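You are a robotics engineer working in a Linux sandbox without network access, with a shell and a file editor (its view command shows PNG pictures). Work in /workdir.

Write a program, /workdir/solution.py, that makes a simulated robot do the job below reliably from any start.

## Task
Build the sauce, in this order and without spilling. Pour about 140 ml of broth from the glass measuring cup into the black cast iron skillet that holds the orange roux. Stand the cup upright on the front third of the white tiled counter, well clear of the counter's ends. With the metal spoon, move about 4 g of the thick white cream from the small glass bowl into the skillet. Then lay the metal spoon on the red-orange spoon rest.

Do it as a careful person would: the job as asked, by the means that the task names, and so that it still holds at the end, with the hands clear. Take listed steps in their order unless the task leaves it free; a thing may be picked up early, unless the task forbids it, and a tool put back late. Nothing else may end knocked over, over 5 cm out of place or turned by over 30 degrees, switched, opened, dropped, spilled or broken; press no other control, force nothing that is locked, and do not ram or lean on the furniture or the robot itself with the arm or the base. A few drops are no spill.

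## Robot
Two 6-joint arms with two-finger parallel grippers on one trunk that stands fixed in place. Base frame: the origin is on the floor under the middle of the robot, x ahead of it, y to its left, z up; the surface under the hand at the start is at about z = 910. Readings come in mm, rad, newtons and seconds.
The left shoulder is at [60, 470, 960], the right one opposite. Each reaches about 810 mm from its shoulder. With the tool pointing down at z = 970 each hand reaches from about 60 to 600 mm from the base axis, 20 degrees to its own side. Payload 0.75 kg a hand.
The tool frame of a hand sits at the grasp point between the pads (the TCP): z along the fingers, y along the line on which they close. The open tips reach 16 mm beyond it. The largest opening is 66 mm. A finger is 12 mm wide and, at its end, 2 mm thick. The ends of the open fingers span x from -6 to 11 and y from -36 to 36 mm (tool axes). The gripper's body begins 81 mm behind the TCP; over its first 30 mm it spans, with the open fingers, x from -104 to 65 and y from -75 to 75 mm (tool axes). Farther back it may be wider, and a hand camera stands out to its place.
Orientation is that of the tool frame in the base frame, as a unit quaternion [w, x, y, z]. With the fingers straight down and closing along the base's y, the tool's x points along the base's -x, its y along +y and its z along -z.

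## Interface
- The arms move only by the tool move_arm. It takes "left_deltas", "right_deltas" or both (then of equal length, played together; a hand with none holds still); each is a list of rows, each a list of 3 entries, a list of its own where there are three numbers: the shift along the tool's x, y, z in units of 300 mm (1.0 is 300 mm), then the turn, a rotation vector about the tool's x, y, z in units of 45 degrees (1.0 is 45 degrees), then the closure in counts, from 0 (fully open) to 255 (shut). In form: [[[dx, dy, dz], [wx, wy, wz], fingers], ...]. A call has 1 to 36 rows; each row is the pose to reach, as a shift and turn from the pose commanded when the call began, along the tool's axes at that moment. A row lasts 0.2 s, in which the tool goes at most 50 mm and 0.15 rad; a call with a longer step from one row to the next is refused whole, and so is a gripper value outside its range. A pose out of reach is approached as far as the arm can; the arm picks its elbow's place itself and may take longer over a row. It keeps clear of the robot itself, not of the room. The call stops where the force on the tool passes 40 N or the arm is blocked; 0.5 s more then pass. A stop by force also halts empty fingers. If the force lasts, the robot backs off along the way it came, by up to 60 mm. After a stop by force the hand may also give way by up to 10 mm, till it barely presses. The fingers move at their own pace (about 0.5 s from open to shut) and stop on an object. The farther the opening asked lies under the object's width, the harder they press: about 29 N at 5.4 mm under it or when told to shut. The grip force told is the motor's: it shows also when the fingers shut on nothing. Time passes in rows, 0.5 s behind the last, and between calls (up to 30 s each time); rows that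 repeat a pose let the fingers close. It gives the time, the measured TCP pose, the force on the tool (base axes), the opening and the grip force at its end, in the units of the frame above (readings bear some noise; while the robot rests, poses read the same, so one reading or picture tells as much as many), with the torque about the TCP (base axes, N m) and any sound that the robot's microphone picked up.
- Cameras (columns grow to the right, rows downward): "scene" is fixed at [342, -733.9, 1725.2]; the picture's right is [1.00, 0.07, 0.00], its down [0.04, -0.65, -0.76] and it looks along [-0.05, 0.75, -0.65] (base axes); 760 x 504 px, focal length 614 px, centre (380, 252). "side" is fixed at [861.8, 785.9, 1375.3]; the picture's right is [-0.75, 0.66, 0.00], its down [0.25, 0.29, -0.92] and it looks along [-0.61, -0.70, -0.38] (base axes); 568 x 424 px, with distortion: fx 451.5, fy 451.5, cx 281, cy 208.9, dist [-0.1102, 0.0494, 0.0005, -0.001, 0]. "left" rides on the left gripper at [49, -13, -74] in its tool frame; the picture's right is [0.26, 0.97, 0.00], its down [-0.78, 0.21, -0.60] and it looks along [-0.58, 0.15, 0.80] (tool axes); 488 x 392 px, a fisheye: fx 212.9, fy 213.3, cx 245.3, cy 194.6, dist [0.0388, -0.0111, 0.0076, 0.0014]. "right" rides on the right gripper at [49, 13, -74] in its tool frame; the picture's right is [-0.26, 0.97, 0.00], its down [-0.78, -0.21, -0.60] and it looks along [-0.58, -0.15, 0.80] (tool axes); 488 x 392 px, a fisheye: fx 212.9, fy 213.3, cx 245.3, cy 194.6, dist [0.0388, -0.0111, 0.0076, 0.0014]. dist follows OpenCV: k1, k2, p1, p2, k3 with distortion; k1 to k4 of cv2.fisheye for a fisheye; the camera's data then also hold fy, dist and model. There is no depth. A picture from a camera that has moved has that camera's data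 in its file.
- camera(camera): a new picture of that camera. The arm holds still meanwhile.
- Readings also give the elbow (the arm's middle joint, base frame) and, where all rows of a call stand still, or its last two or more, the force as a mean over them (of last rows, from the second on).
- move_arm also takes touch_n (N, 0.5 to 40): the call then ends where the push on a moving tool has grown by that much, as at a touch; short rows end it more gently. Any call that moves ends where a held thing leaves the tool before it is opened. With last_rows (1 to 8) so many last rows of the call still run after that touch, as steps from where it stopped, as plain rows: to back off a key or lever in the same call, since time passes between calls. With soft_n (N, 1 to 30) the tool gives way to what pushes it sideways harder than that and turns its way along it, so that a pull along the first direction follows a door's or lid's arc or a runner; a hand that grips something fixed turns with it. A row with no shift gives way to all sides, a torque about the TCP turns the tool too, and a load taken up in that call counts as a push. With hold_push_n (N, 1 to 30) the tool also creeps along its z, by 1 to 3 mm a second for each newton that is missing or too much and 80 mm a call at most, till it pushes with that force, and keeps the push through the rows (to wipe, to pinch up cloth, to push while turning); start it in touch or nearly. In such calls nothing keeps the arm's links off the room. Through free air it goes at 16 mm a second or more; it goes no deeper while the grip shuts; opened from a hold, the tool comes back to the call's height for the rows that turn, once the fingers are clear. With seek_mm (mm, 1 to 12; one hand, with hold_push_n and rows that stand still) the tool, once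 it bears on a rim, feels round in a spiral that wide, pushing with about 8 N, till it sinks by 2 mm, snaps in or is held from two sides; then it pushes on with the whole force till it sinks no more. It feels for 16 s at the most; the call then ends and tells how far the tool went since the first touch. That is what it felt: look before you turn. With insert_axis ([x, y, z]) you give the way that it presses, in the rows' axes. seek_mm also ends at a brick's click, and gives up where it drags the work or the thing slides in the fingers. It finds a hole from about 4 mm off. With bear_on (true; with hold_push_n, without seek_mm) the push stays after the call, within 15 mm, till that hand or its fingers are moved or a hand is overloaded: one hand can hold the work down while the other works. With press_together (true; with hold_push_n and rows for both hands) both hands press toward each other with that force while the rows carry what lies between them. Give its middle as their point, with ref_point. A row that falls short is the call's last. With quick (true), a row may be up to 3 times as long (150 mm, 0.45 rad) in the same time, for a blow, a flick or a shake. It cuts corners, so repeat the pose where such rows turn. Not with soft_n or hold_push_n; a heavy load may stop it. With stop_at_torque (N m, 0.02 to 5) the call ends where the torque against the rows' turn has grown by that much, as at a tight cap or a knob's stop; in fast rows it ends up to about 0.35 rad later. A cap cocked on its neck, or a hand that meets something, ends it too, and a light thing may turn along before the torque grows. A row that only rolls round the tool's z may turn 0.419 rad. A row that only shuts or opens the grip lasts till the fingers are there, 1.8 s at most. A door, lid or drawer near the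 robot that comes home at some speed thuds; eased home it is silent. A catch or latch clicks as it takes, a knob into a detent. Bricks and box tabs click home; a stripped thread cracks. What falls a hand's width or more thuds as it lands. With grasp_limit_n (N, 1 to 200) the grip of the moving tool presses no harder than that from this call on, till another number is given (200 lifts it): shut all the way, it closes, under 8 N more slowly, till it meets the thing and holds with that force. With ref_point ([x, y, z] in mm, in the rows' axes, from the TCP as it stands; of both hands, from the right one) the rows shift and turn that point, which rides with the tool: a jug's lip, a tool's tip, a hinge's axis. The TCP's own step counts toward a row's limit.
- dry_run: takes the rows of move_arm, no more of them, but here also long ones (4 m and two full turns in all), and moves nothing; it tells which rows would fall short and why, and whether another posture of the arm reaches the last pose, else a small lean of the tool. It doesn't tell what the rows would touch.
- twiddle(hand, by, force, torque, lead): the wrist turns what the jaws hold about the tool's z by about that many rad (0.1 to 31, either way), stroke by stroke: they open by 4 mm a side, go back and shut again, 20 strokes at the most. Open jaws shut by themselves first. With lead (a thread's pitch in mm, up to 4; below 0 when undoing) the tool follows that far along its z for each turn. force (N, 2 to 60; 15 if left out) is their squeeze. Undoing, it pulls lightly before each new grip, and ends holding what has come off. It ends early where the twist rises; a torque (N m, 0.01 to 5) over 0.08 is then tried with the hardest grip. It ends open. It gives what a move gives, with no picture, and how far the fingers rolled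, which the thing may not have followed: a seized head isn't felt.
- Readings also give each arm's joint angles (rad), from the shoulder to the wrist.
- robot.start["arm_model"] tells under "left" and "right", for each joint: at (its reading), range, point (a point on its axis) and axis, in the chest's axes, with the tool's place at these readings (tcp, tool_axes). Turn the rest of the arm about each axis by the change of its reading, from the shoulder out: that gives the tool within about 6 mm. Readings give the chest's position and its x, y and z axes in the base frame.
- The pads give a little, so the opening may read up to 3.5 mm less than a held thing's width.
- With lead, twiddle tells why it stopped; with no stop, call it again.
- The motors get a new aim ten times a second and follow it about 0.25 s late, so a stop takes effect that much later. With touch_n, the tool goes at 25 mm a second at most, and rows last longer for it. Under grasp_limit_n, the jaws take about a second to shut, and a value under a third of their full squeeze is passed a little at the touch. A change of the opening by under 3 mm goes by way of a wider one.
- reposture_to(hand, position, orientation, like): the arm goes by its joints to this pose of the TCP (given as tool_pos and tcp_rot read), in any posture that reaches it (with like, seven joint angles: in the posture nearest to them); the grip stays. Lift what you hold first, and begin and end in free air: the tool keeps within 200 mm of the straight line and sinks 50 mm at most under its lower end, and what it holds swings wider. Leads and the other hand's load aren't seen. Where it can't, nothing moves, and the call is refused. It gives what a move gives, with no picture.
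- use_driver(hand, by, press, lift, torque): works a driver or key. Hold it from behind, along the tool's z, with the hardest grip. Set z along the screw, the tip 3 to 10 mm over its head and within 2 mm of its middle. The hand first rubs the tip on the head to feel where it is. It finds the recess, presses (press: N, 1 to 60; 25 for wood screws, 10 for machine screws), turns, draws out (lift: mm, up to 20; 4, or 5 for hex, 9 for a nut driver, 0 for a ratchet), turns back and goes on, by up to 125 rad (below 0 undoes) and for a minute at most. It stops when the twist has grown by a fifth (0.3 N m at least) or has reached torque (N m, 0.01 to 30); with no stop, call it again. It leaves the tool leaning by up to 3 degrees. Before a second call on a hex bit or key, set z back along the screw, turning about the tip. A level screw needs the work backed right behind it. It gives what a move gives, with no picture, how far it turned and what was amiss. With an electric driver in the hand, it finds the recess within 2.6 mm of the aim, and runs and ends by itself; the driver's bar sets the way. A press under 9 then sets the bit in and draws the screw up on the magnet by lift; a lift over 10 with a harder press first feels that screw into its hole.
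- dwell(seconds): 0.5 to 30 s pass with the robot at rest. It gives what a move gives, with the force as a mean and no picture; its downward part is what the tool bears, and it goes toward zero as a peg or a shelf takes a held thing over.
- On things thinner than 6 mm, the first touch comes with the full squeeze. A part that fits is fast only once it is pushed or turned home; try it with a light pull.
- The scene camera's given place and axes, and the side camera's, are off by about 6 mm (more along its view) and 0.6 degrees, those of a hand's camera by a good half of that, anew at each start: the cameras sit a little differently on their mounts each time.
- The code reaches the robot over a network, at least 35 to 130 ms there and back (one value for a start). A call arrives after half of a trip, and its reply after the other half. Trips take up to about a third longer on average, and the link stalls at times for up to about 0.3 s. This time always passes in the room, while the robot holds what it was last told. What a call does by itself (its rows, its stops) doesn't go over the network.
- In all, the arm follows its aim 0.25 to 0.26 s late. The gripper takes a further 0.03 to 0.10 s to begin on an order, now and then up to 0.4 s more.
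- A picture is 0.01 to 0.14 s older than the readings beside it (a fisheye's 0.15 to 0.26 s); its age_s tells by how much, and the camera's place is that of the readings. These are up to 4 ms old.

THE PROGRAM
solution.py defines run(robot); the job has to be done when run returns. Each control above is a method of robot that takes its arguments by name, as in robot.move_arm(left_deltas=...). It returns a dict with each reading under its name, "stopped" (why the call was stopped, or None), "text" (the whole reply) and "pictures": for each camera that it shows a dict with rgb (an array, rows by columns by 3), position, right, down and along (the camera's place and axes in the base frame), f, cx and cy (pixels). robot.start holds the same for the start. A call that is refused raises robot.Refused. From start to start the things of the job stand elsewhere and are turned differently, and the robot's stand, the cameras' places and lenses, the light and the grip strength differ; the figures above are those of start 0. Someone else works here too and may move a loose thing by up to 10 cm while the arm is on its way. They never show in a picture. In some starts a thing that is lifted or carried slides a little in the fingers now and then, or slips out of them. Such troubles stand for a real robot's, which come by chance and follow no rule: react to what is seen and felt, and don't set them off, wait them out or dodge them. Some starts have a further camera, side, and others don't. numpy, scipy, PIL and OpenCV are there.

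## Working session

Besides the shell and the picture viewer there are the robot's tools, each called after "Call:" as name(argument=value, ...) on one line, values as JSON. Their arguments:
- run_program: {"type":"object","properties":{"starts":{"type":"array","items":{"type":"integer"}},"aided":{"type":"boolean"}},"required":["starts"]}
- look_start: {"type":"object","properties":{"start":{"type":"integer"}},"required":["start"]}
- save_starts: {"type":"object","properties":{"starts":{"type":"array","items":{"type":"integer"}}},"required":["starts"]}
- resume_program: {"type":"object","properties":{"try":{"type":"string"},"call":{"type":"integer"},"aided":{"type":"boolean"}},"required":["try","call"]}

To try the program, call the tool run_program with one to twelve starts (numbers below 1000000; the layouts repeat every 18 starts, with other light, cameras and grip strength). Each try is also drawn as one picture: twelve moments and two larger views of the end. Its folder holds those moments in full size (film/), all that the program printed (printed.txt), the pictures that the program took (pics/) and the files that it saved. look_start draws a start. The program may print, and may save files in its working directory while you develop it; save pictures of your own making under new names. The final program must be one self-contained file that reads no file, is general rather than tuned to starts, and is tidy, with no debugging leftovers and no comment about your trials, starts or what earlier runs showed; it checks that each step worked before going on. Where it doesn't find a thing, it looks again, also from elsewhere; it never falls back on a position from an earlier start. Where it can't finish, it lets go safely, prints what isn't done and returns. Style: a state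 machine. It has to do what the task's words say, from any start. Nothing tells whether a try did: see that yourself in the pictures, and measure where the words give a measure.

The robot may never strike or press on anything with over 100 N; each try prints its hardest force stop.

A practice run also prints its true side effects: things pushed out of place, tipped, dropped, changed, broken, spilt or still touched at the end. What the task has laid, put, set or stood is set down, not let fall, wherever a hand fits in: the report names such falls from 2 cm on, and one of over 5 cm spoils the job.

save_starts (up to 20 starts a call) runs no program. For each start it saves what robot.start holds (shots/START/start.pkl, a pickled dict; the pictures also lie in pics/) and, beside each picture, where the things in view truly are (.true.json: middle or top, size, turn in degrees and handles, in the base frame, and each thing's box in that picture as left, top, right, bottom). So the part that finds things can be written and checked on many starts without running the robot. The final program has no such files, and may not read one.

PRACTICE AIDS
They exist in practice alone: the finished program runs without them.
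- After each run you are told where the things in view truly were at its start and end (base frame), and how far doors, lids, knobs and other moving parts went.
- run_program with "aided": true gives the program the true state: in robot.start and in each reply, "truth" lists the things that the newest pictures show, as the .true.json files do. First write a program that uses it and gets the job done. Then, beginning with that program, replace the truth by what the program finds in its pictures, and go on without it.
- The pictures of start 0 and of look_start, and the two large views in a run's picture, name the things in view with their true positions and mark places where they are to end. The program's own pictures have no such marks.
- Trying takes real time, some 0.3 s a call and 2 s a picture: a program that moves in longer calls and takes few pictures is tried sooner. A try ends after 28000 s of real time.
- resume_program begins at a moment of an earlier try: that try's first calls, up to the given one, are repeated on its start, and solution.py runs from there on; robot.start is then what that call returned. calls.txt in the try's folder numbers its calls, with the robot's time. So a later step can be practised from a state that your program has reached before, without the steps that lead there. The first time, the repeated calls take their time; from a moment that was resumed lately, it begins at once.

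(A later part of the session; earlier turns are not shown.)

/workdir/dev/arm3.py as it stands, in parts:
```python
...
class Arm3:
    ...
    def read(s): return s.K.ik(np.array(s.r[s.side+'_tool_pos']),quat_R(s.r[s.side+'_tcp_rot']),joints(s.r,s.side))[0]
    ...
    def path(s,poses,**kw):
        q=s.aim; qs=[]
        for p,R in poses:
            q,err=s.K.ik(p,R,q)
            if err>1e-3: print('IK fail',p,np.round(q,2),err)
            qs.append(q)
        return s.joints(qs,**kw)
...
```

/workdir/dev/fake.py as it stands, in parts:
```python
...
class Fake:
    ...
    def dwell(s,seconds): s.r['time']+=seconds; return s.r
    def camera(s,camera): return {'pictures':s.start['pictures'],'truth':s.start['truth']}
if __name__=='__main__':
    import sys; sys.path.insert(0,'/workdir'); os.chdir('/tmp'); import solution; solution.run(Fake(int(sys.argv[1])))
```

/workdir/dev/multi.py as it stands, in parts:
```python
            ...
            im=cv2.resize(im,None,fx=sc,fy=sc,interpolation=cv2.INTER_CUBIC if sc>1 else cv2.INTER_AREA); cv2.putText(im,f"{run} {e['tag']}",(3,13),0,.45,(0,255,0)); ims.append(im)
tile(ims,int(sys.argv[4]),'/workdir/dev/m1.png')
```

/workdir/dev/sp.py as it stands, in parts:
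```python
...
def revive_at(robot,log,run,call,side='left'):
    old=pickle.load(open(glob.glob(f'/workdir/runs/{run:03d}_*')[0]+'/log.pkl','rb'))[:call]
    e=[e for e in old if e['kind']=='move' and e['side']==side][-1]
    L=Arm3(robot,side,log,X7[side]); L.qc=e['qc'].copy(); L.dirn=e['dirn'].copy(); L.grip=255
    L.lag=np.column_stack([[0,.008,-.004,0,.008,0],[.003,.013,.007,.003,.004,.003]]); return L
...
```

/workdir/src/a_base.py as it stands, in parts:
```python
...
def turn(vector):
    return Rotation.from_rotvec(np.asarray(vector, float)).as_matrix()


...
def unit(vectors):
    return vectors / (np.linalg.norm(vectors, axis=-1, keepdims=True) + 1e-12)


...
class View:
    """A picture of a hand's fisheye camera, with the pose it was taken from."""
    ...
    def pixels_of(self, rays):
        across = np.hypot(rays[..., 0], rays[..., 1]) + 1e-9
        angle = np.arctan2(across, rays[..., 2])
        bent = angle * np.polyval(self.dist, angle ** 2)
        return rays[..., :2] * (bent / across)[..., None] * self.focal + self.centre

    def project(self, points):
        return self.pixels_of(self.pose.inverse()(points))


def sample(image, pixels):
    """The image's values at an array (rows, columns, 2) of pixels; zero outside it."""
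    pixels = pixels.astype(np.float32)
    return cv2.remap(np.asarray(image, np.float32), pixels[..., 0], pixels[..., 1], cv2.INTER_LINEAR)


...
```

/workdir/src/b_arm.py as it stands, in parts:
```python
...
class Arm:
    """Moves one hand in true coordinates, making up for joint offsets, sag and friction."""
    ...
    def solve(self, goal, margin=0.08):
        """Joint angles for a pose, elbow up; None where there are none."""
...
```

```bash
cd /workdir; cat > dev/v.py <<'E'
import sys,glob,re,pickle,numpy as np,cv2,types
from PIL import Image
np.set_printoptions(suppress=True,linewidth=220,precision=2)
def core(parts='a_base b_arm'):
    m=types.ModuleType('core'); exec(compile(''.join(open(f'/workdir/src/{p}.py').read() for p in parts.split()),'core','exec'),m.__dict__); return m
def runs(spec):
    out=[]
    for s in spec.split(','):
        n,_,st=s.partition(':'); out+=sorted(glob.glob(f'/workdir/runs/{int(n):03d}_start{st or "*"}'),key=lambda d:int(d.split('start')[-1]))
    return out
def load(d): return pickle.load(open(d+'/log.pkl','rb'))
def pics(d,rx='.'):
    P=[e for e in load(d) if e['kind']=='camera']
    for i,e in enumerate(P): e['i']=i; e['pic']=e['r']['pictures'][e['kw']['camera']]; e['run']=d.split('/')[-1]
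    return [e for e in P if re.search(rx,e['kw']['camera'][0]+':'+e['tag'])]
def label(im,t,c=(0,255,0)):
    im=np.ascontiguousarray(np.clip(im,0,255).astype(np.uint8))
    if im.ndim==2: im=np.dstack([im]*3)
    cv2.putText(im,t,(3,13),0,.45,c); return im
def tile(ims,cols,out='/workdir/dev/m1.png'):
    h=max(i.shape[0] for i in ims); w=max(i.shape[1] for i in ims)
    W=np.zeros((h*((len(ims)+cols-1)//cols),w*cols,3),np.uint8)
    for k,i in enumerate(ims): W[(k//cols)*h:(k//cols)*h+i.shape[0],(k%cols)*w:(k%cols)*w+i.shape[1]]=i
    Image.fromarray(W).save(out)
if __name__=='__main__':
    ims=[]; sc=float(sys.argv[4])
    for d in runs(sys.argv[1]):
        for e in pics(d,sys.argv[2]):
            im=e['pic']['rgb']
            if len(sys.argv)>5: x0,y0,x1,y1=map(int,sys.argv[5:9]); im=im[y0:y1,x0:x1]
            ims.append(label(cv2.resize(im,None,fx=sc,fy=sc,interpolation=cv2.INTER_CUBIC if sc>1 else cv2.INTER_AREA),f"{e['run'].split('start')[-1]}/{e['i']} {e['tag']}"))
    tile(ims,int(sys.argv[3]))
E
python dev/v.py 23:0,23:16 survey 5 0.8; cp dev/m1.png dev/m2.png; python dev/v.py 23 'cup(top|far|pre|over)$' 4 1
```

```text
(no output)
```

View /workdir/dev/m2.png

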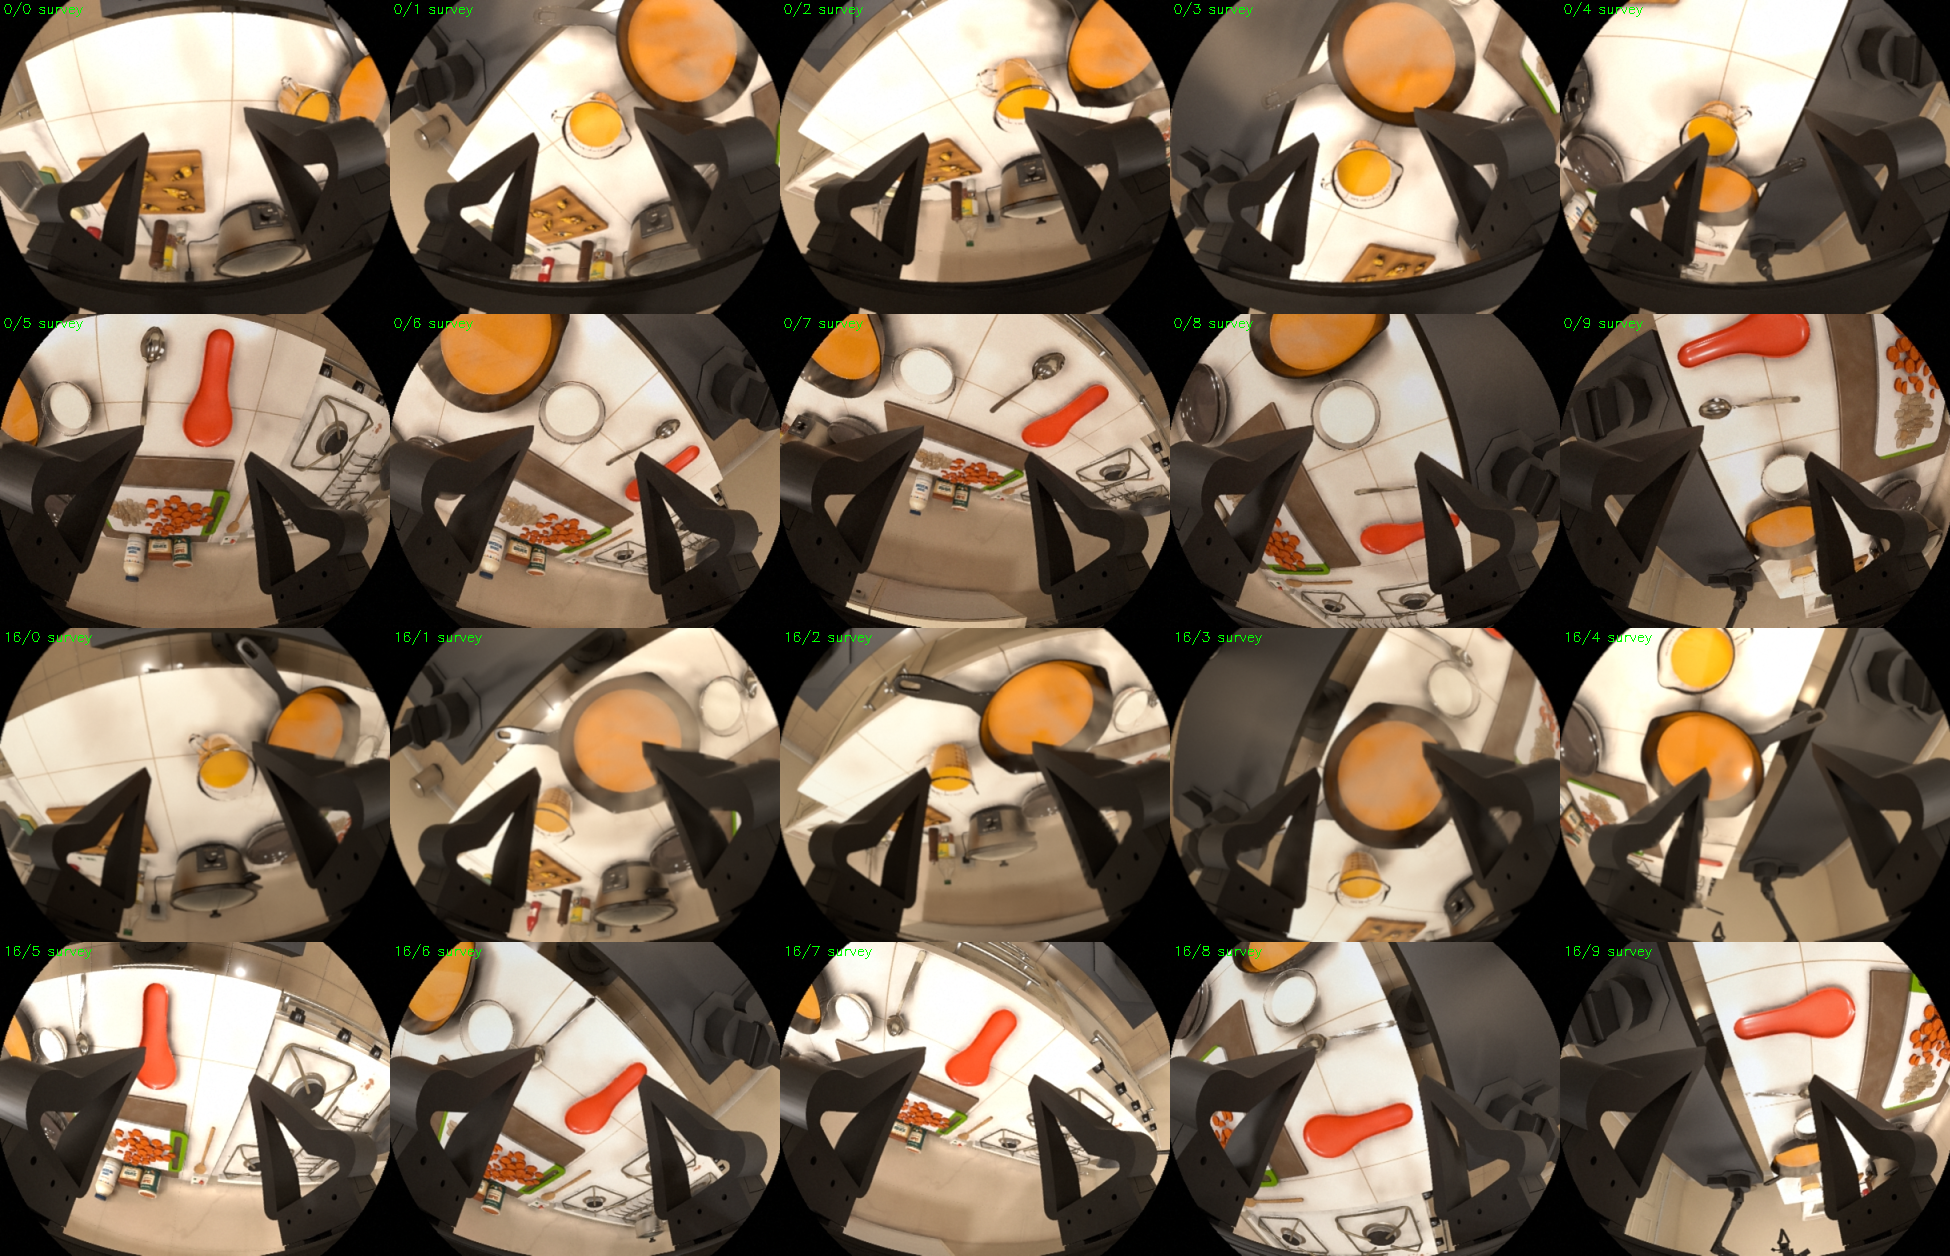

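View /workdir/dev/m1.png

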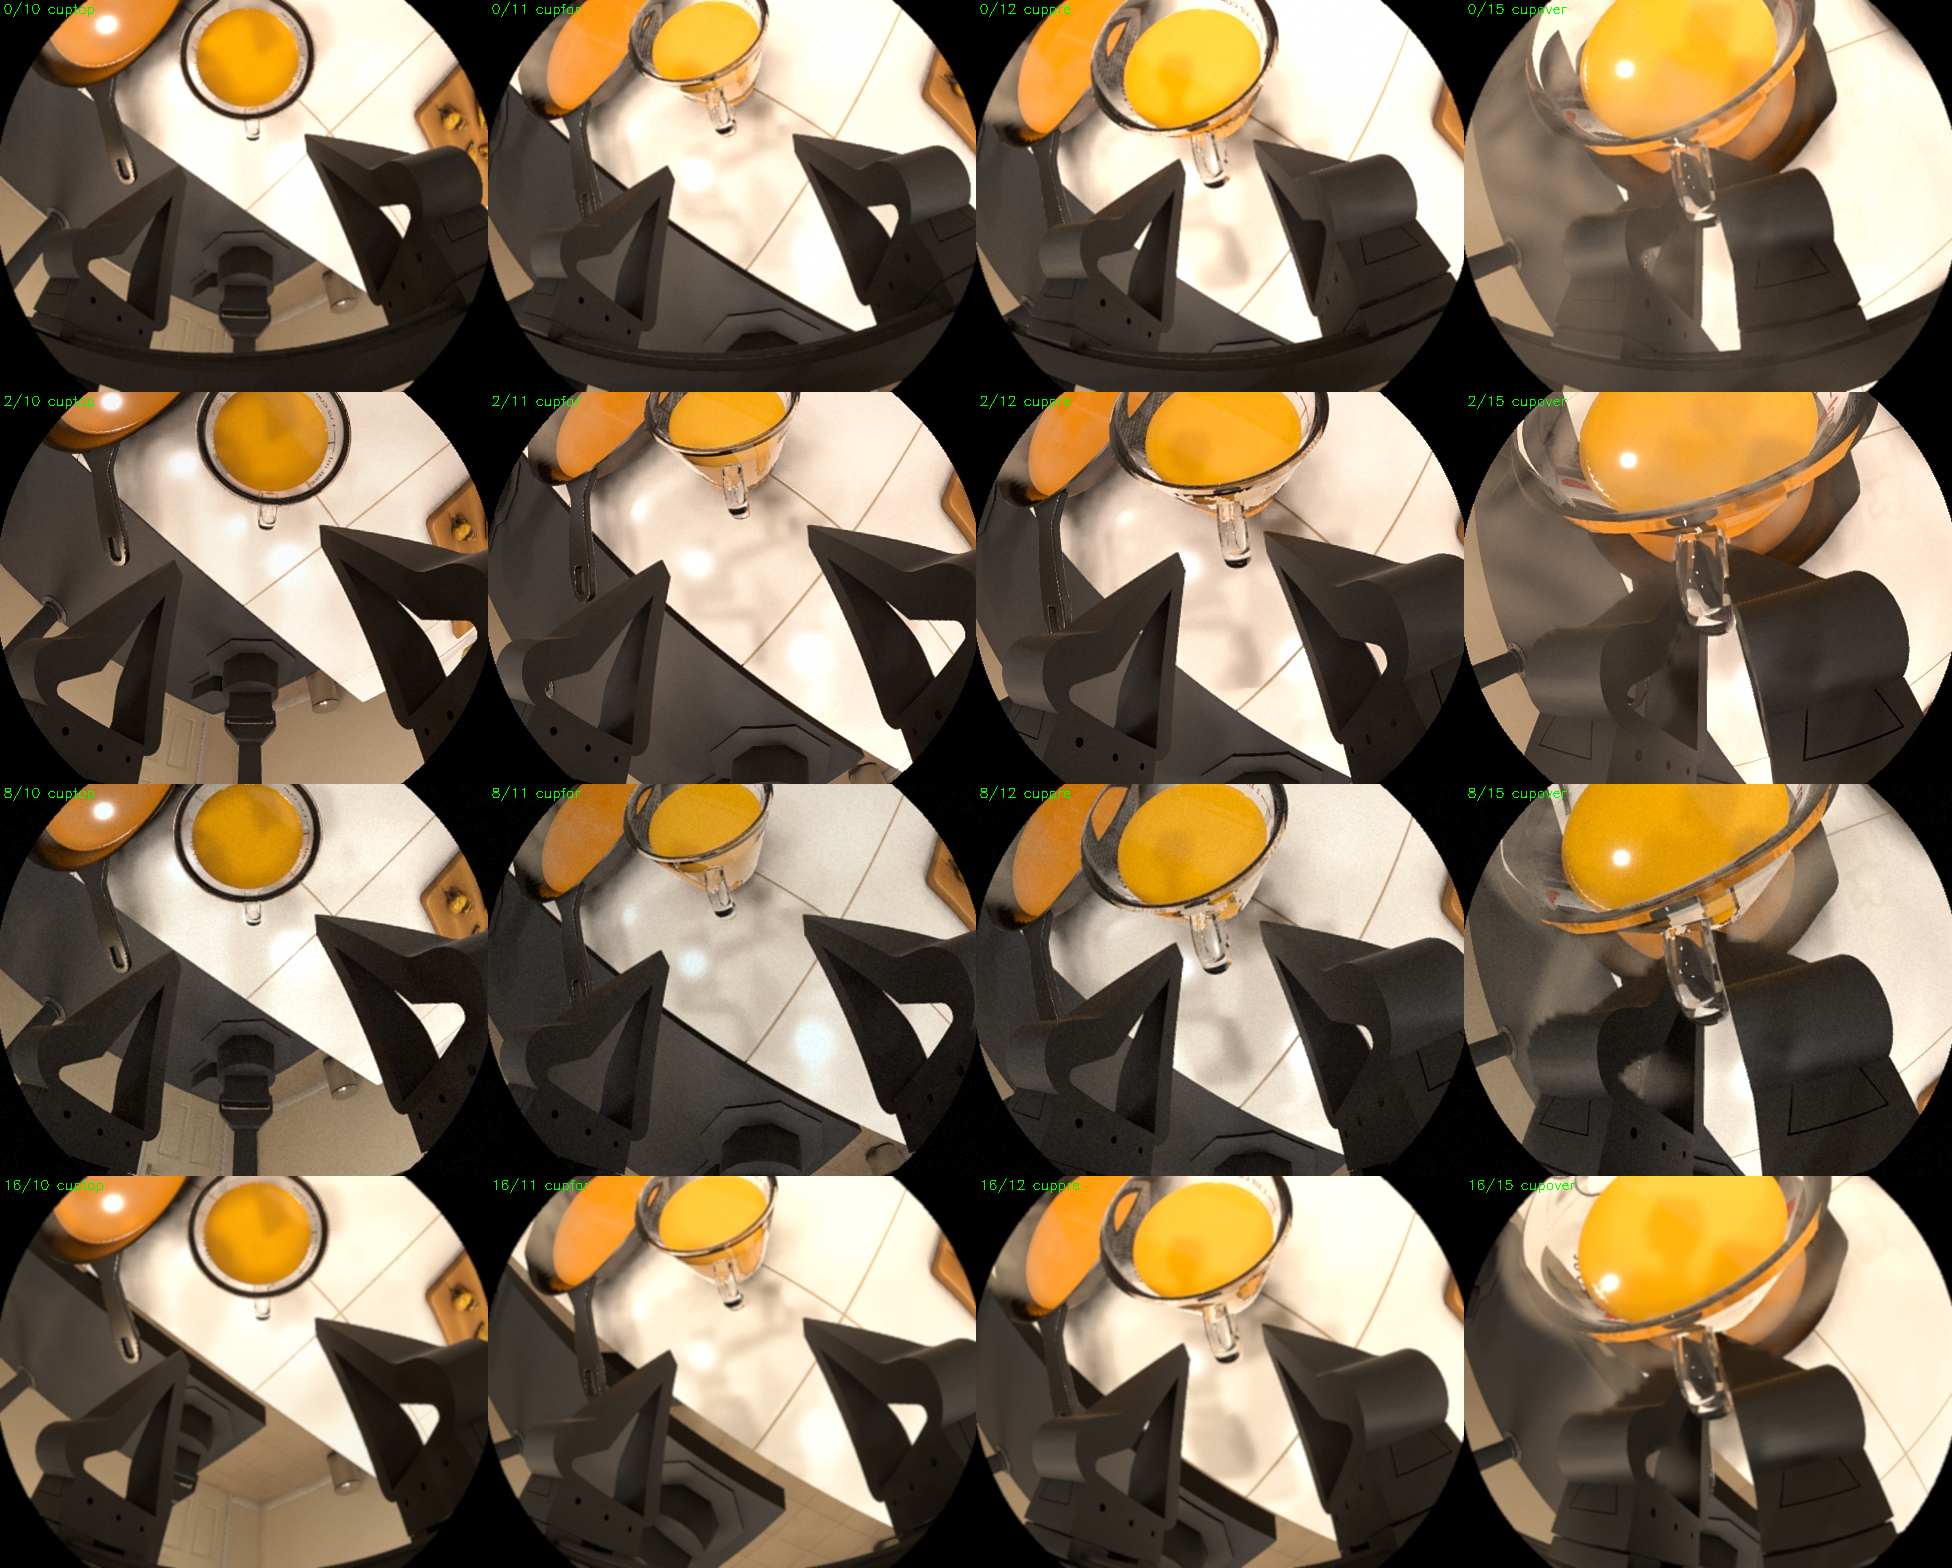

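```bash
cd /workdir; python - <<'E'
import sys; sys.path.insert(0,'dev')
from v import *
for d in runs('23'):
    for e in pics(d,'survey')[::5]:
        p=e['pic']; print(d[-8:],e['side'],{k:v for k,v in p.items() if k in('f','fy','cx','cy','dist','age_s','model')},p['rgb'].shape)
for s in range(18):
    st=pickle.load(open(f'shots/{s}/start.pkl','rb')); print(s,[(st['pictures'][c]['f'],st['pictures'][c]['cx'],st['pictures'][c]['cy']) for c in('left','right')])
E
```

```text
3_start0 right {'f': 212.9, 'cx': 245.3, 'cy': 194.6, 'fy': 213.3, 'dist': array([ 0.04, -0.01,  0.01,  0.  ]), 'model': 'fisheye', 'age_s': 0.208} (392, 488, 3)
3_start0 left {'f': 212.9, 'cx': 245.3, 'cy': 194.6, 'fy': 213.3, 'dist': array([ 0.04, -0.01,  0.01,  0.  ]), 'model': 'fisheye', 'age_s': 0.225} (392, 488, 3)
3_start2 right {'f': 212.9, 'cx': 245.3, 'cy': 194.6, 'fy': 213.3, 'dist': array([ 0.04, -0.01,  0.01,  0.  ]), 'model': 'fisheye', 'age_s': 0.232} (392, 488, 3)
3_start2 left {'f': 212.9, 'cx': 245.3, 'cy': 194.6, 'fy': 213.3, 'dist': array([ 0.04, -0.01,  0.01,  0.  ]), 'model': 'fisheye', 'age_s': 0.185} (392, 488, 3)
3_start8 right {'f': 212.9, 'cx': 245.3, 'cy': 194.6, 'fy': 213.3, 'dist': array([ 0.04, -0.01,  0.01,  0.  ]), 'model': 'fisheye', 'age_s': 0.245} (392, 488, 3)
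3_start8 left {'f': 212.9, 'cx': 245.3, 'cy': 194.6, 'fy': 213.3, 'dist': array([ 0.04, -0.01,  0.01,  0.  ]), 'model': 'fisheye', 'age_s': 0.218} (392, 488, 3)
_start16 right {'f': 212.9, 'cx': 245.3, 'cy': 194.6, 'fy': 213.3, 'dist': array([ 0.04, -0.01,  0.01,  0.  ]), 'model': 'fisheye', 'age_s': 0.198} (392, 488, 3)
_start16 left {'f': 212.9, 'cx': 245.3, 'cy': 194.6, 'fy': 213.3, 'dist': array([ 0.04, -0.01,  0.01,  0.  ]), 'model': 'fisheye', 'age_s': 0.218} (392, 488, 3)
0 [(212.9, 245.3, 194.6), (212.9, 245.3, 194.6)]
1 [(212.9, 245.3, 194.6), (212.9, 245.3, 194.6)]
2 [(212.9, 245.3, 194.6), (212.9, 245.3, 194.6)]
3 [(212.9, 245.3, 194.6), (212.9, 245.3, 194.6)]
4 [(212.9, 245.3, 194.6), (212.9, 245.3, 194.6)]
5 [(212.9, 245.3, 194.6), (212.9, 245.3, 194.6)]
6 [(212.9, 245.3, 194.6), (212.9, 245.3, 194.6)]
7 [(212.9, 245.3, 194.6), (212.9, 245.3, 194.6)]
8 [(212.9, 245.3, 194.6), (212.9, 245.3, 194.6)]
9 [(212.9, 245.3, 194.6), (212.9, 245.3, 194.6)]
10 [(212.9, 245.3, 194.6), (212.9, 245.3, 194.6)]
11 [(212.9, 245.3, 194.6), (212.9, 245.3, 194.6)]
12 [(212.9, 245.3, 194.6), (212.9, 245.3, 194.6)]
13 [(212.9, 245.3, 194.6), (212.9, 245.3, 194.6)]
14 [(212.9, 245.3, 194.6), (212.9, 245.3, 194.6)]
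15 [(212.9, 245.3, 194.6), (212.9, 245.3, 194.6)]
16 [(212.9, 245.3, 194.6), (212.9, 245.3, 194.6)]
17 [(212.9, 245.3, 194.6), (212.9, 245.3, 194.6)]
```

```bash
cd /workdir; python - <<'E'
import sys; sys.path.insert(0,'dev')
from v import *
ims=[]
for d in runs('23'):
    for h in 'rl':
        P=pics(d,h+':survey'); M=np.max([e['pic']['rgb'].max(-1) for e in P],0)
        ims.append(label(cv2.resize(M[100:260,110:380],None,fx=2.6,fy=2.6,interpolation=cv2.INTER_CUBIC),d[-8:]+h))
tile(ims,2)
E
```

```text
(no output)
```

View /workdir/dev/m1.png

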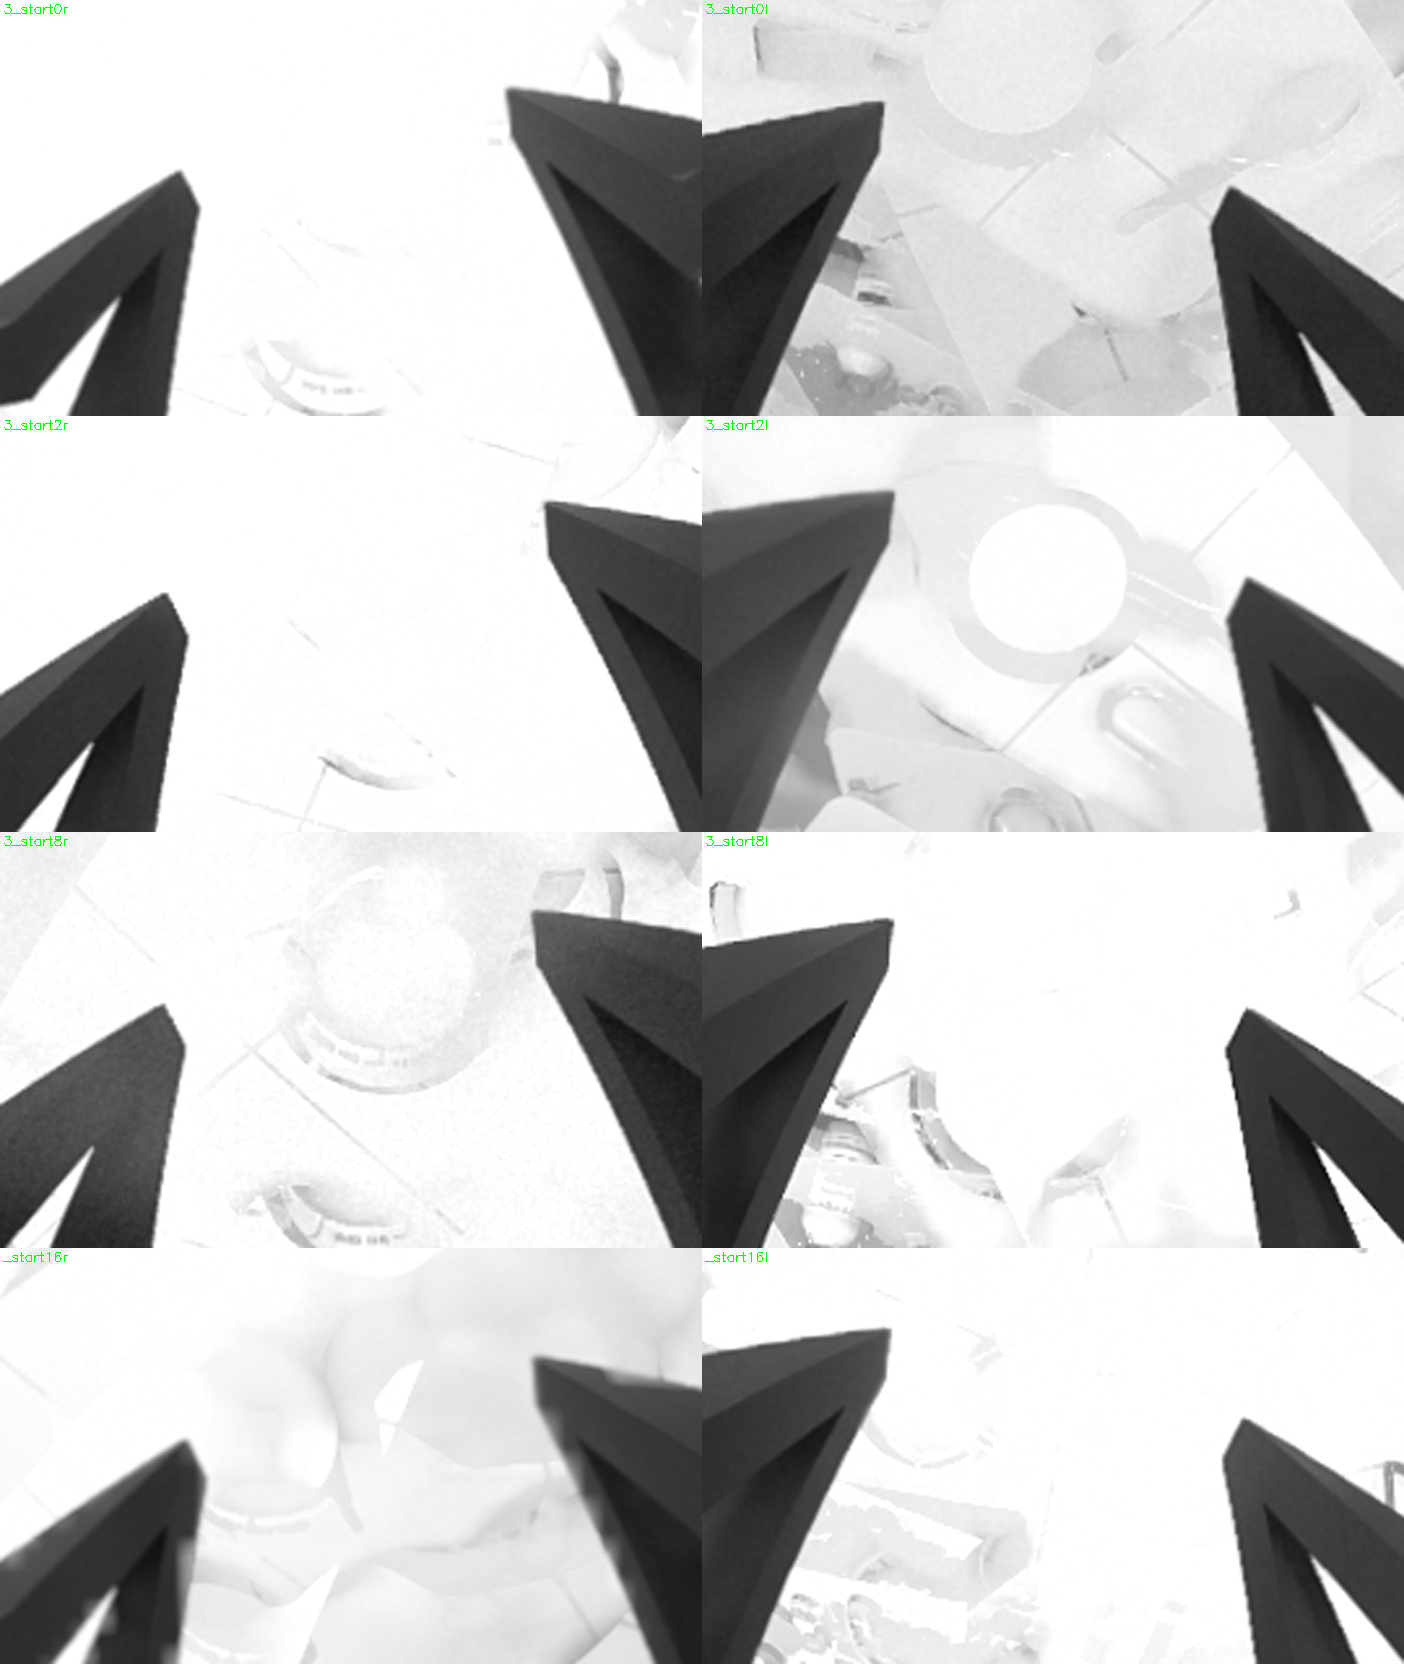

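```bash
cd /workdir; python dev/v.py 23 'cup(at|lift|tilt)$' 3 1.6 40 0 440 220
```

```text
(no output)
```

View /workdir/dev/m1.png

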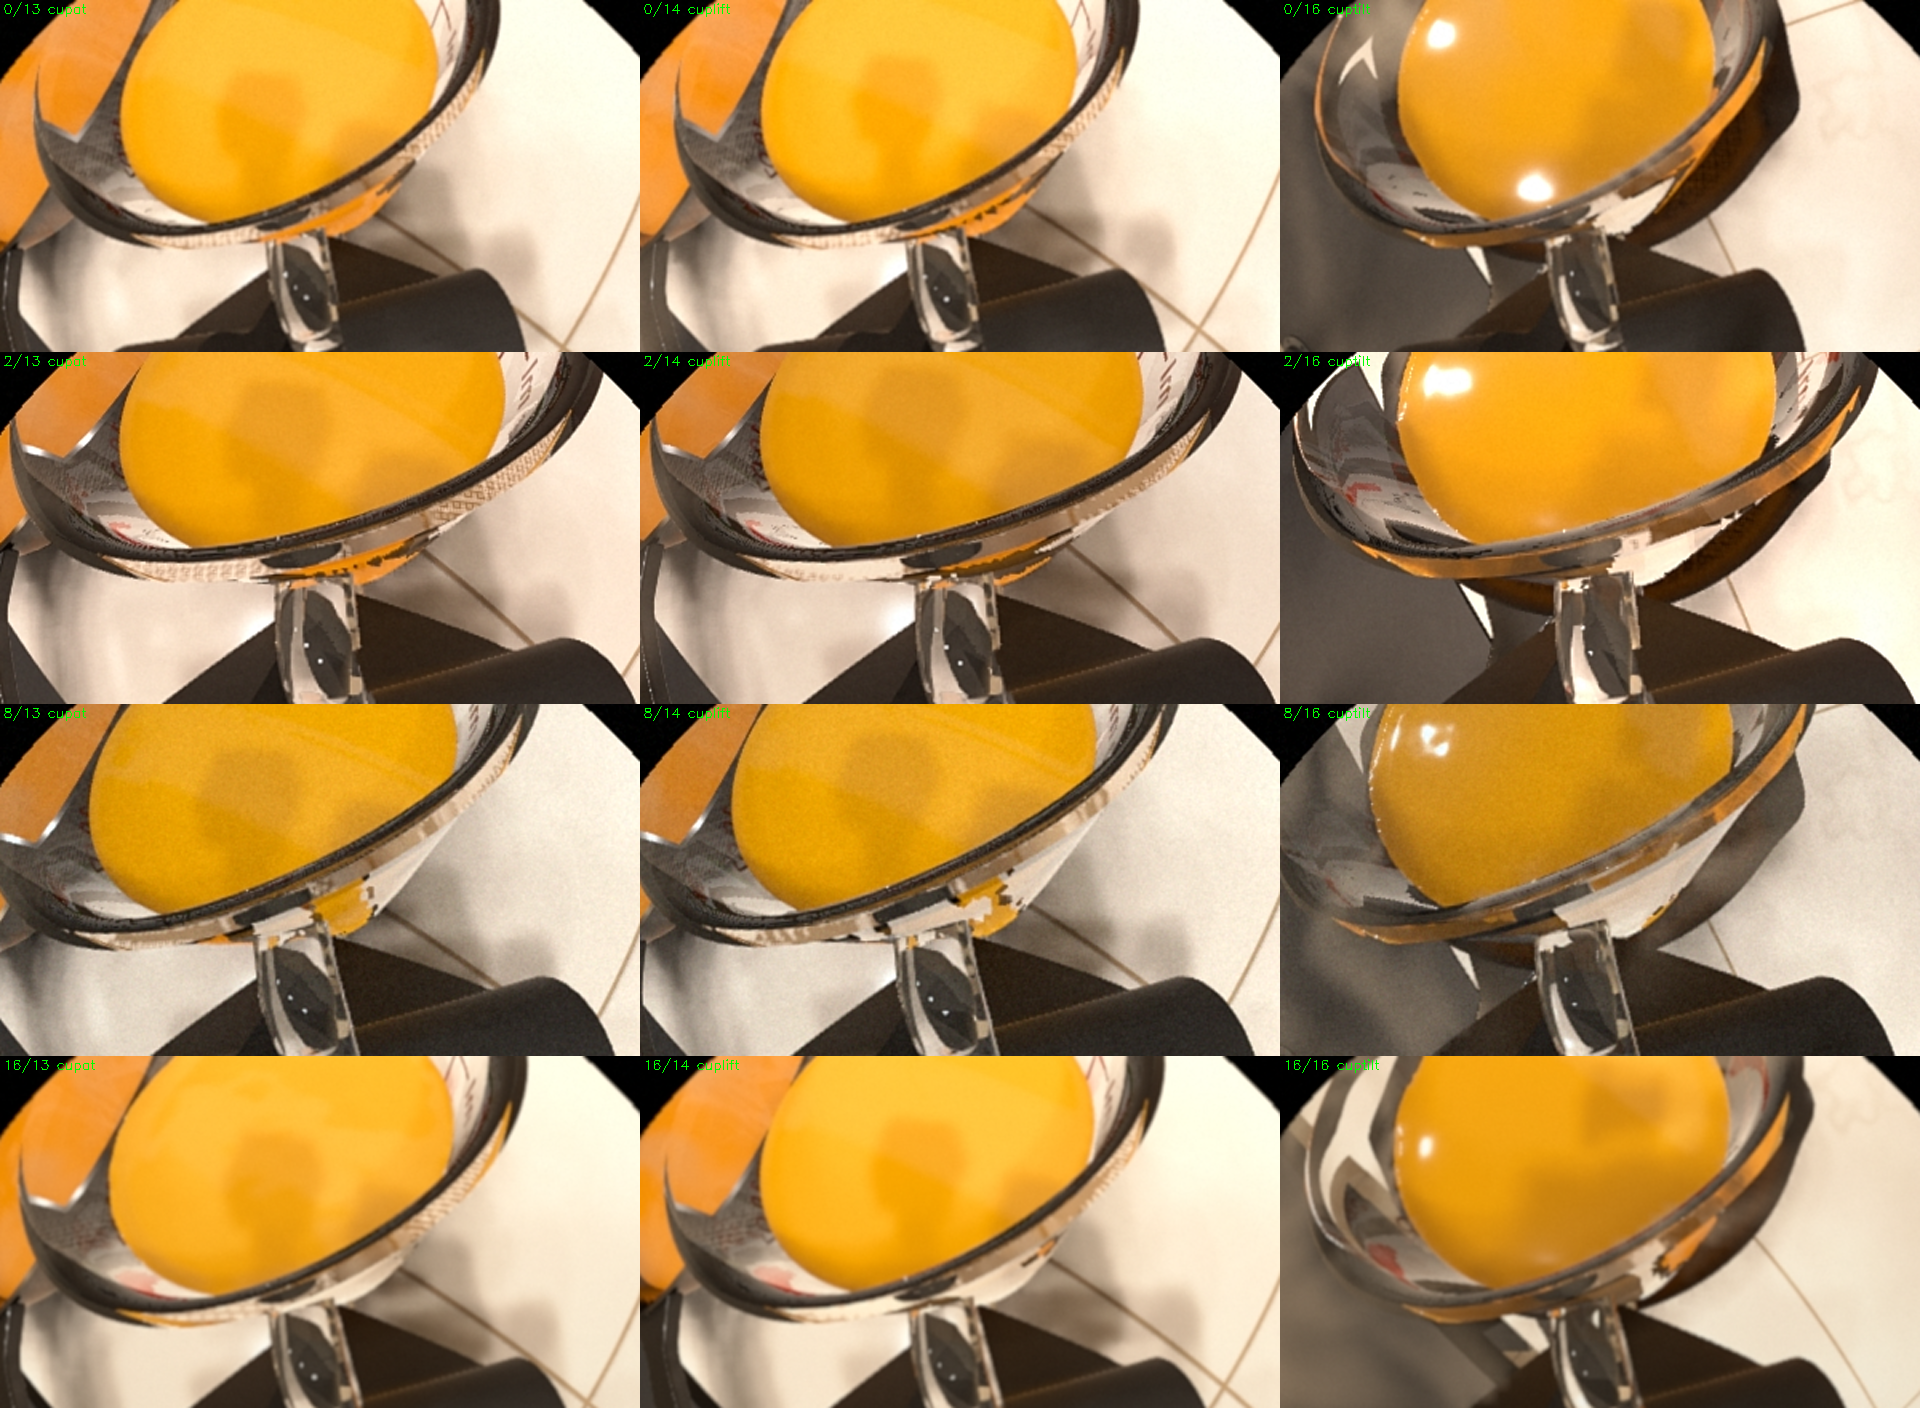

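```bash
cd /workdir; cat > src/c_fit.py <<'E'
# ---------------------------------------------------------------- fitting outlines

def brightness(view):
    return view.rgb.max(-1) / 255


def warmth(view):
    """Near 1 for broth, roux and the spoon rest; near 0 for white, grey and black."""
    red, blue = view.rgb[..., 0], view.rgb[..., 2]
    return (red - blue) / (red + 40)


def circle(radius, z, count=72, span=(0, 360)):
    """Points of a level circle, anticlockwise from above."""
    angles = np.radians(np.linspace(*span, count))
    return np.column_stack([radius * np.cos(angles), radius * np.sin(angles), np.full(count, float(z))])


def polyline(corners, spacing):
    corners = np.asarray(corners, float)
    way = np.r_[0, np.cumsum(np.linalg.norm(np.diff(corners, axis=0), axis=1))]
    at = np.linspace(0, way[-1], int(way[-1] / spacing) + 2)
    return np.column_stack([np.interp(at, way, corners[:, k]) for k in range(3)])


class Edge:
    """A curve that should lie on an edge of an image.

    curve(values) gives its points, anticlockwise as the camera sees them. Outwards the image
    rises (sign 1), falls (-1) or does either (0). shown(values) tells which points nothing hides.
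    """

    def __init__(self, view, image, curve, sign, contrast=0.04, shown=None):
        self.view, self.curve, self.sign, self.contrast, self.shown = view, curve, sign, contrast, shown
        self.image = cv2.GaussianBlur(np.asarray(image, np.float32), (0, 0), 0.7)

    def pixels(self, values):
        pixels = self.view.project(self.curve(values))
        return (pixels[1:] + pixels[:-1]) / 2

    def search(self, values, reach):
        """For each point: its outward normal, the edge's pixel, whether it is in view, and its weight."""
        pixels = self.view.project(self.curve(values))
        middles, normals = (pixels[1:] + pixels[:-1]) / 2, unit(np.diff(pixels, axis=0))[:, ::-1] * [-1, 1]
        offsets = np.arange(-reach - 1.5, reach + 1.6, 0.5)
        lines = middles[:, None] + normals[:, None] * offsets[:, None]
        visible = (sample(self.view.clear, lines)[:, np.abs(offsets) <= 3] > 0.5).all(1)
        if self.shown is not None:
            shown = self.shown(values)
            visible &= shown[1:] & shown[:-1]
        profile = sample(self.image, lines)
        rise = (profile[:, 4:] - profile[:, :-4]) * (sample(self.view.clear, lines[:, 2:-2]) > 0.5)
        rise, offsets = np.abs(rise) if self.sign == 0 else self.sign * rise, offsets[2:-2]
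        before, at, after = rise[:, :-2], rise[:, 1:-1], rise[:, 2:]
        merit = (at >= before) * (at > after) * np.sqrt(np.maximum(at, 0)) / (1 + (offsets[1:-1] / reach) ** 2)
        pick = np.arange(len(merit)), merit.argmax(1)
        finer = (after - before)[pick] / (4 * np.maximum((2 * at - before - after)[pick], 1e-6))
        found = middles + normals * (offsets[1:-1][pick[1]] + np.clip(finer, -0.25, 0.25))[:, None]
        weight = np.clip(at[pick] / self.contrast - 0.5, 0, 1) * (merit[pick] > 0) * visible
        return normals, found, visible, weight


class Fit:
    """Moves a model's values until its curves lie on their edges.

    support tells for each edge what share of its points in view found it, and seen what share is in view.
    """

    def __init__(self, edges, start, spread, reaches=(10, 7, 5, 3, 2, 2)):
        start, spread = np.array(start, float), np.array(spread, float)
        values = start.copy()
        for reach in reaches:
            searches = [edge.search(values, reach) for edge in edges]
            normals, found, _, weights = (np.concatenate(part) for part in zip(*searches))

            def misses(at):
                return ((np.concatenate([edge.pixels(at) for edge in edges]) - found) * normals).sum(1)

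            miss = misses(values)
            slope = np.column_stack([misses(values + 0.01 * step) - miss for step in np.diag(spread)]) / 0.01
            shift = np.zeros(len(values))
            for width in (1.0, 0.6, 0.4, 0.3):
                weight = weights / (1 + ((miss + slope @ shift) / (width * reach)) ** 2) ** 2 / (0.5 * reach) ** 2
                shift = -np.linalg.solve((slope.T * weight) @ slope + np.eye(len(values)),
                                         slope.T @ (weight * miss) + (values - start) / spread)
            values = values + shift * spread
        self.values, self.support, self.seen = values, [], []
        for edge in edges:
            normals, found, visible, weight = edge.search(values, 2)
            near = np.abs(((edge.pixels(values) - found) * normals).sum(1)) < 1.2
            self.support.append(float((weight * near).sum() / max(visible.sum(), 1)))
            self.seen.append(float(visible.mean()))


E
cat >> dev/v.py <<'E'
def draw(edges,values,scale=2,box=None,t=''):
    v=edges[0].view; im=cv2.resize(np.clip(v.rgb,0,255).astype(np.uint8),None,fx=scale,fy=scale,interpolation=cv2.INTER_CUBIC)
    for e in edges:
        n,f,vis,w=e.search(values,2); p=e.pixels(values); near=np.abs(((p-f)*n).sum(1))<1.2
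        for a,vi,ww,ne in zip(p,vis,w,near):
            if np.abs(a).max()<2000: cv2.circle(im,tuple(np.round(((a+.5)*scale-.5)*16).astype(int)),16,(0,200,0) if vi and ww>.5 and ne else (0,0,255) if vi else (255,0,255),-1,cv2.LINE_AA,4)
    if box is not None:
        x0,y0,x1,y1=[int(b*scale) for b in box]; im=im[max(y0,0):y1,max(x0,0):x1]
    return label(im,t,(0,160,0))
E
cat > dev/fing.py <<'E'
import sys; sys.path.insert(0,'/workdir/dev')
from v import *
from scipy.optimize import least_squares
C=core('a_base b_arm c_fit')
class R0: pass
data=[]
def add(start,side,img,name):
    r=R0(); r.start=start; a=C.Arm(r,side); v=C.View(start['pictures'][side],a.mount); v.rgb=np.dstack([img]*3).astype(np.float32); v.clear[:]=True
    data.append((side,v,a.mount,name))
for d in runs('23'):
    s=int(d.split('start')[-1]); st=pickle.load(open(f'/workdir/shots/{s}/start.pkl','rb'))
    for h in('right','left'): add(st,h,np.max([e['pic']['rgb'].max(-1) for e in pics(d,h[0]+':survey')],0),f'c{s}')
for s in range(18):
    st=pickle.load(open(f'/workdir/shots/{s}/start.pkl','rb'))
    for h in('right','left'): add(st,h,st['pictures'][h]['rgb'].max(-1),f's{s}')
def ray(v,px):
    return least_squares(lambda d:v.pixels_of(np.r_[d,1])-px,[0,0]).x
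side,v,m,_=data[0]
for px in((110+180/2.6,100+171/2.6),(110+199/2.6,100+208/2.6),(110+507/2.6,100+88/2.6),(110+511/2.6,100+135/2.6)):
    d=m.rot@np.r_[ray(v,np.array(px)),1]; print(m.pos+d*(16-m.pos[2])/d[2])
def outline(M,sg,n=(10,5,10)):
    U2,U,D,D2=M*[1,sg,1]
    P=np.concatenate([np.linspace(U2,U,n[0],endpoint=False),np.linspace(U,D,n[1],endpoint=False),np.linspace(D,D2,n[2]+1)])
    return P if sg>0 else P[::-1]
def edges(v,m,M):
    return [C.Edge(v,C.brightness(v),lambda x,sg=sg:(outline(M,sg)-m.pos-m.rot@x[:3])@C.turn(x[3:])+m.pos,1,.1) for sg in(1,-1)]
if __name__=='__main__':
    M=np.array([[8,47,-10],[6,34,16],[-6,33,16],[-12,33,-10.]])
    SP=np.array([3,3,6,.005,.005,.005]); X=np.zeros((len(data),6))
    def coarse(v,m):
        img=cv2.GaussianBlur(C.brightness(v),(0,0),1.5); best=None; E=edges(v,m,M)
        for x in np.stack(np.meshgrid(np.arange(-6,7,2),np.arange(-6,7,2),np.arange(-15,16,3.)),-1).reshape(-1,3):
            sc=0
            for e in E:
                p=v.project(e.curve(np.r_[x,0,0,0])); mid=(p[1:]+p[:-1])/2; n=C.unit(np.diff(p,axis=0))[:,::-1]*[-1,1]
                a=C.sample(img,np.stack([mid+2*n,mid-2*n])); sc+=(a[0]-a[1]).sum()
            if best is None or sc>best[0]: best=sc,x
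        return best[1]
    for it in range(4):
        S=[]; ok=[]
        for i,(side,v,m,name) in enumerate(data):
            if it in(0,2): X[i]=np.r_[coarse(v,m),0,0,0]
            E=edges(v,m,M); f=C.Fit(E,np.r_[X[i,:3],0,0,0],SP,(5,3,2)); X[i]=f.values; S.append([e.search(X[i],6 if it==0 else 2) for e in E])
            if (it==0 and i<8) or (it>0 and min(f.support)>.75): ok.append(i)
        def unpack(z):
            M=np.array([[z[0],z[1],-10],[z[2],z[3],16],[z[4],z[5],16],[z[6],z[7],-10]]); return M,z[8:].reshape(-1,6)
        def res(z):
            M,Y=unpack(z); out=[]
            for i,y in zip(ok,Y):
                _,v,m,_=data[i]
                for sg,(n,fd,vis,w) in zip((1,-1),S[i]):
                    p=v.project((outline(M,sg)-m.pos-m.rot@y[:3])@C.turn(y[3:])+m.pos); out.append((((p[1:]+p[:-1])/2-fd)*n).sum(1)*w/.4)
                out.append(y/SP)
            return np.concatenate(out)
        r=least_squares(res,np.r_[M[:,:2].ravel(),X[ok].ravel()],loss='soft_l1',max_nfev=12,x_scale='jac'); M,Y=unpack(r.x); X[ok]=Y
        print(it,len(ok),M.tolist().__repr__()[:0],np.round(M,2).tolist(),'mean',Y.mean(0),'sd',Y.std(0)*[1,1,1,57,57,57],np.sqrt((r.fun**2).mean()))
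    for i in ok[:8]: print(data[i][0],data[i][3],X[i]*[1,1,1,57,57,57])
    tile([draw(edges(v,m,M),X[i],2,(110,100,380,260),n+s[0]) for i,(s,v,m,n) in enumerate(data[:12])],3)
E
time python dev/fing.py
```

```text
[  9.16 -31.24  16.  ]
[  0.38 -30.98  16.  ]
[ 9.92 30.72 16.  ]
[ 0.63 30.34 16.  ]
0 8  [[13.41, 44.97, -10.0], [8.17, 33.02, 16.0], [-2.04, 33.01, 16.0], [-10.4, 34.95, -10.0]] mean [-0.91  1.26  1.66 -0.    0.    0.  ] sd [1.29 1.76 4.22 0.14 0.08 0.35] 0.4440611824745086
1 37  [[15.63, 43.99, -10.0], [10.33, 32.79, 16.0], [0.31, 32.7, 16.0], [-8.36, 34.88, -10.0]] mean [ 0.04 -0.07  0.47 -0.    0.   -0.  ] sd [1.57 1.64 3.87 0.18 0.13 0.26] 0.44656726617972603
2 39  [[15.63, 44.22, -10.0], [10.36, 32.89, 16.0], [0.32, 32.79, 16.0], [-8.4, 35.0, -10.0]] mean [ 0.05 -0.05  0.41 -0.    0.    0.  ] sd [1.6  1.61 3.92 0.18 0.12 0.26] 0.45185235519515565
3 39  [[15.65, 44.18, -10.0], [10.37, 32.89, 16.0], [0.33, 32.79, 16.0], [-8.38, 34.99, -10.0]] mean [ 0.04 -0.05  0.4  -0.    0.    0.  ] sd [1.59 1.61 3.92 0.18 0.12 0.26] 0.4520272479878018
right c0 [ 0.64  1.22 -7.14 -0.17 -0.08  0.49]
left c0 [ 0.79 -2.45 -1.24  0.12  0.07 -0.31]
right c2 [-1.73 -1.87  7.55 -0.03  0.   -0.02]
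left c2 [-1.87  1.9   1.75 -0.18  0.12  0.16]
right c8 [-0.49 -0.5   5.57 -0.28 -0.03  0.35]
left c8 [-1.63 -0.56  1.63  0.06  0.06 -0.28]
right c16 [-2.39 -3.27 -1.47  0.02  0.19  0.05]
left c16 [-0.7   0.38  1.38  0.31 -0.08 -0.28]
real	0m37.635s
user	0m41.155s
sys	0m0.348s
```

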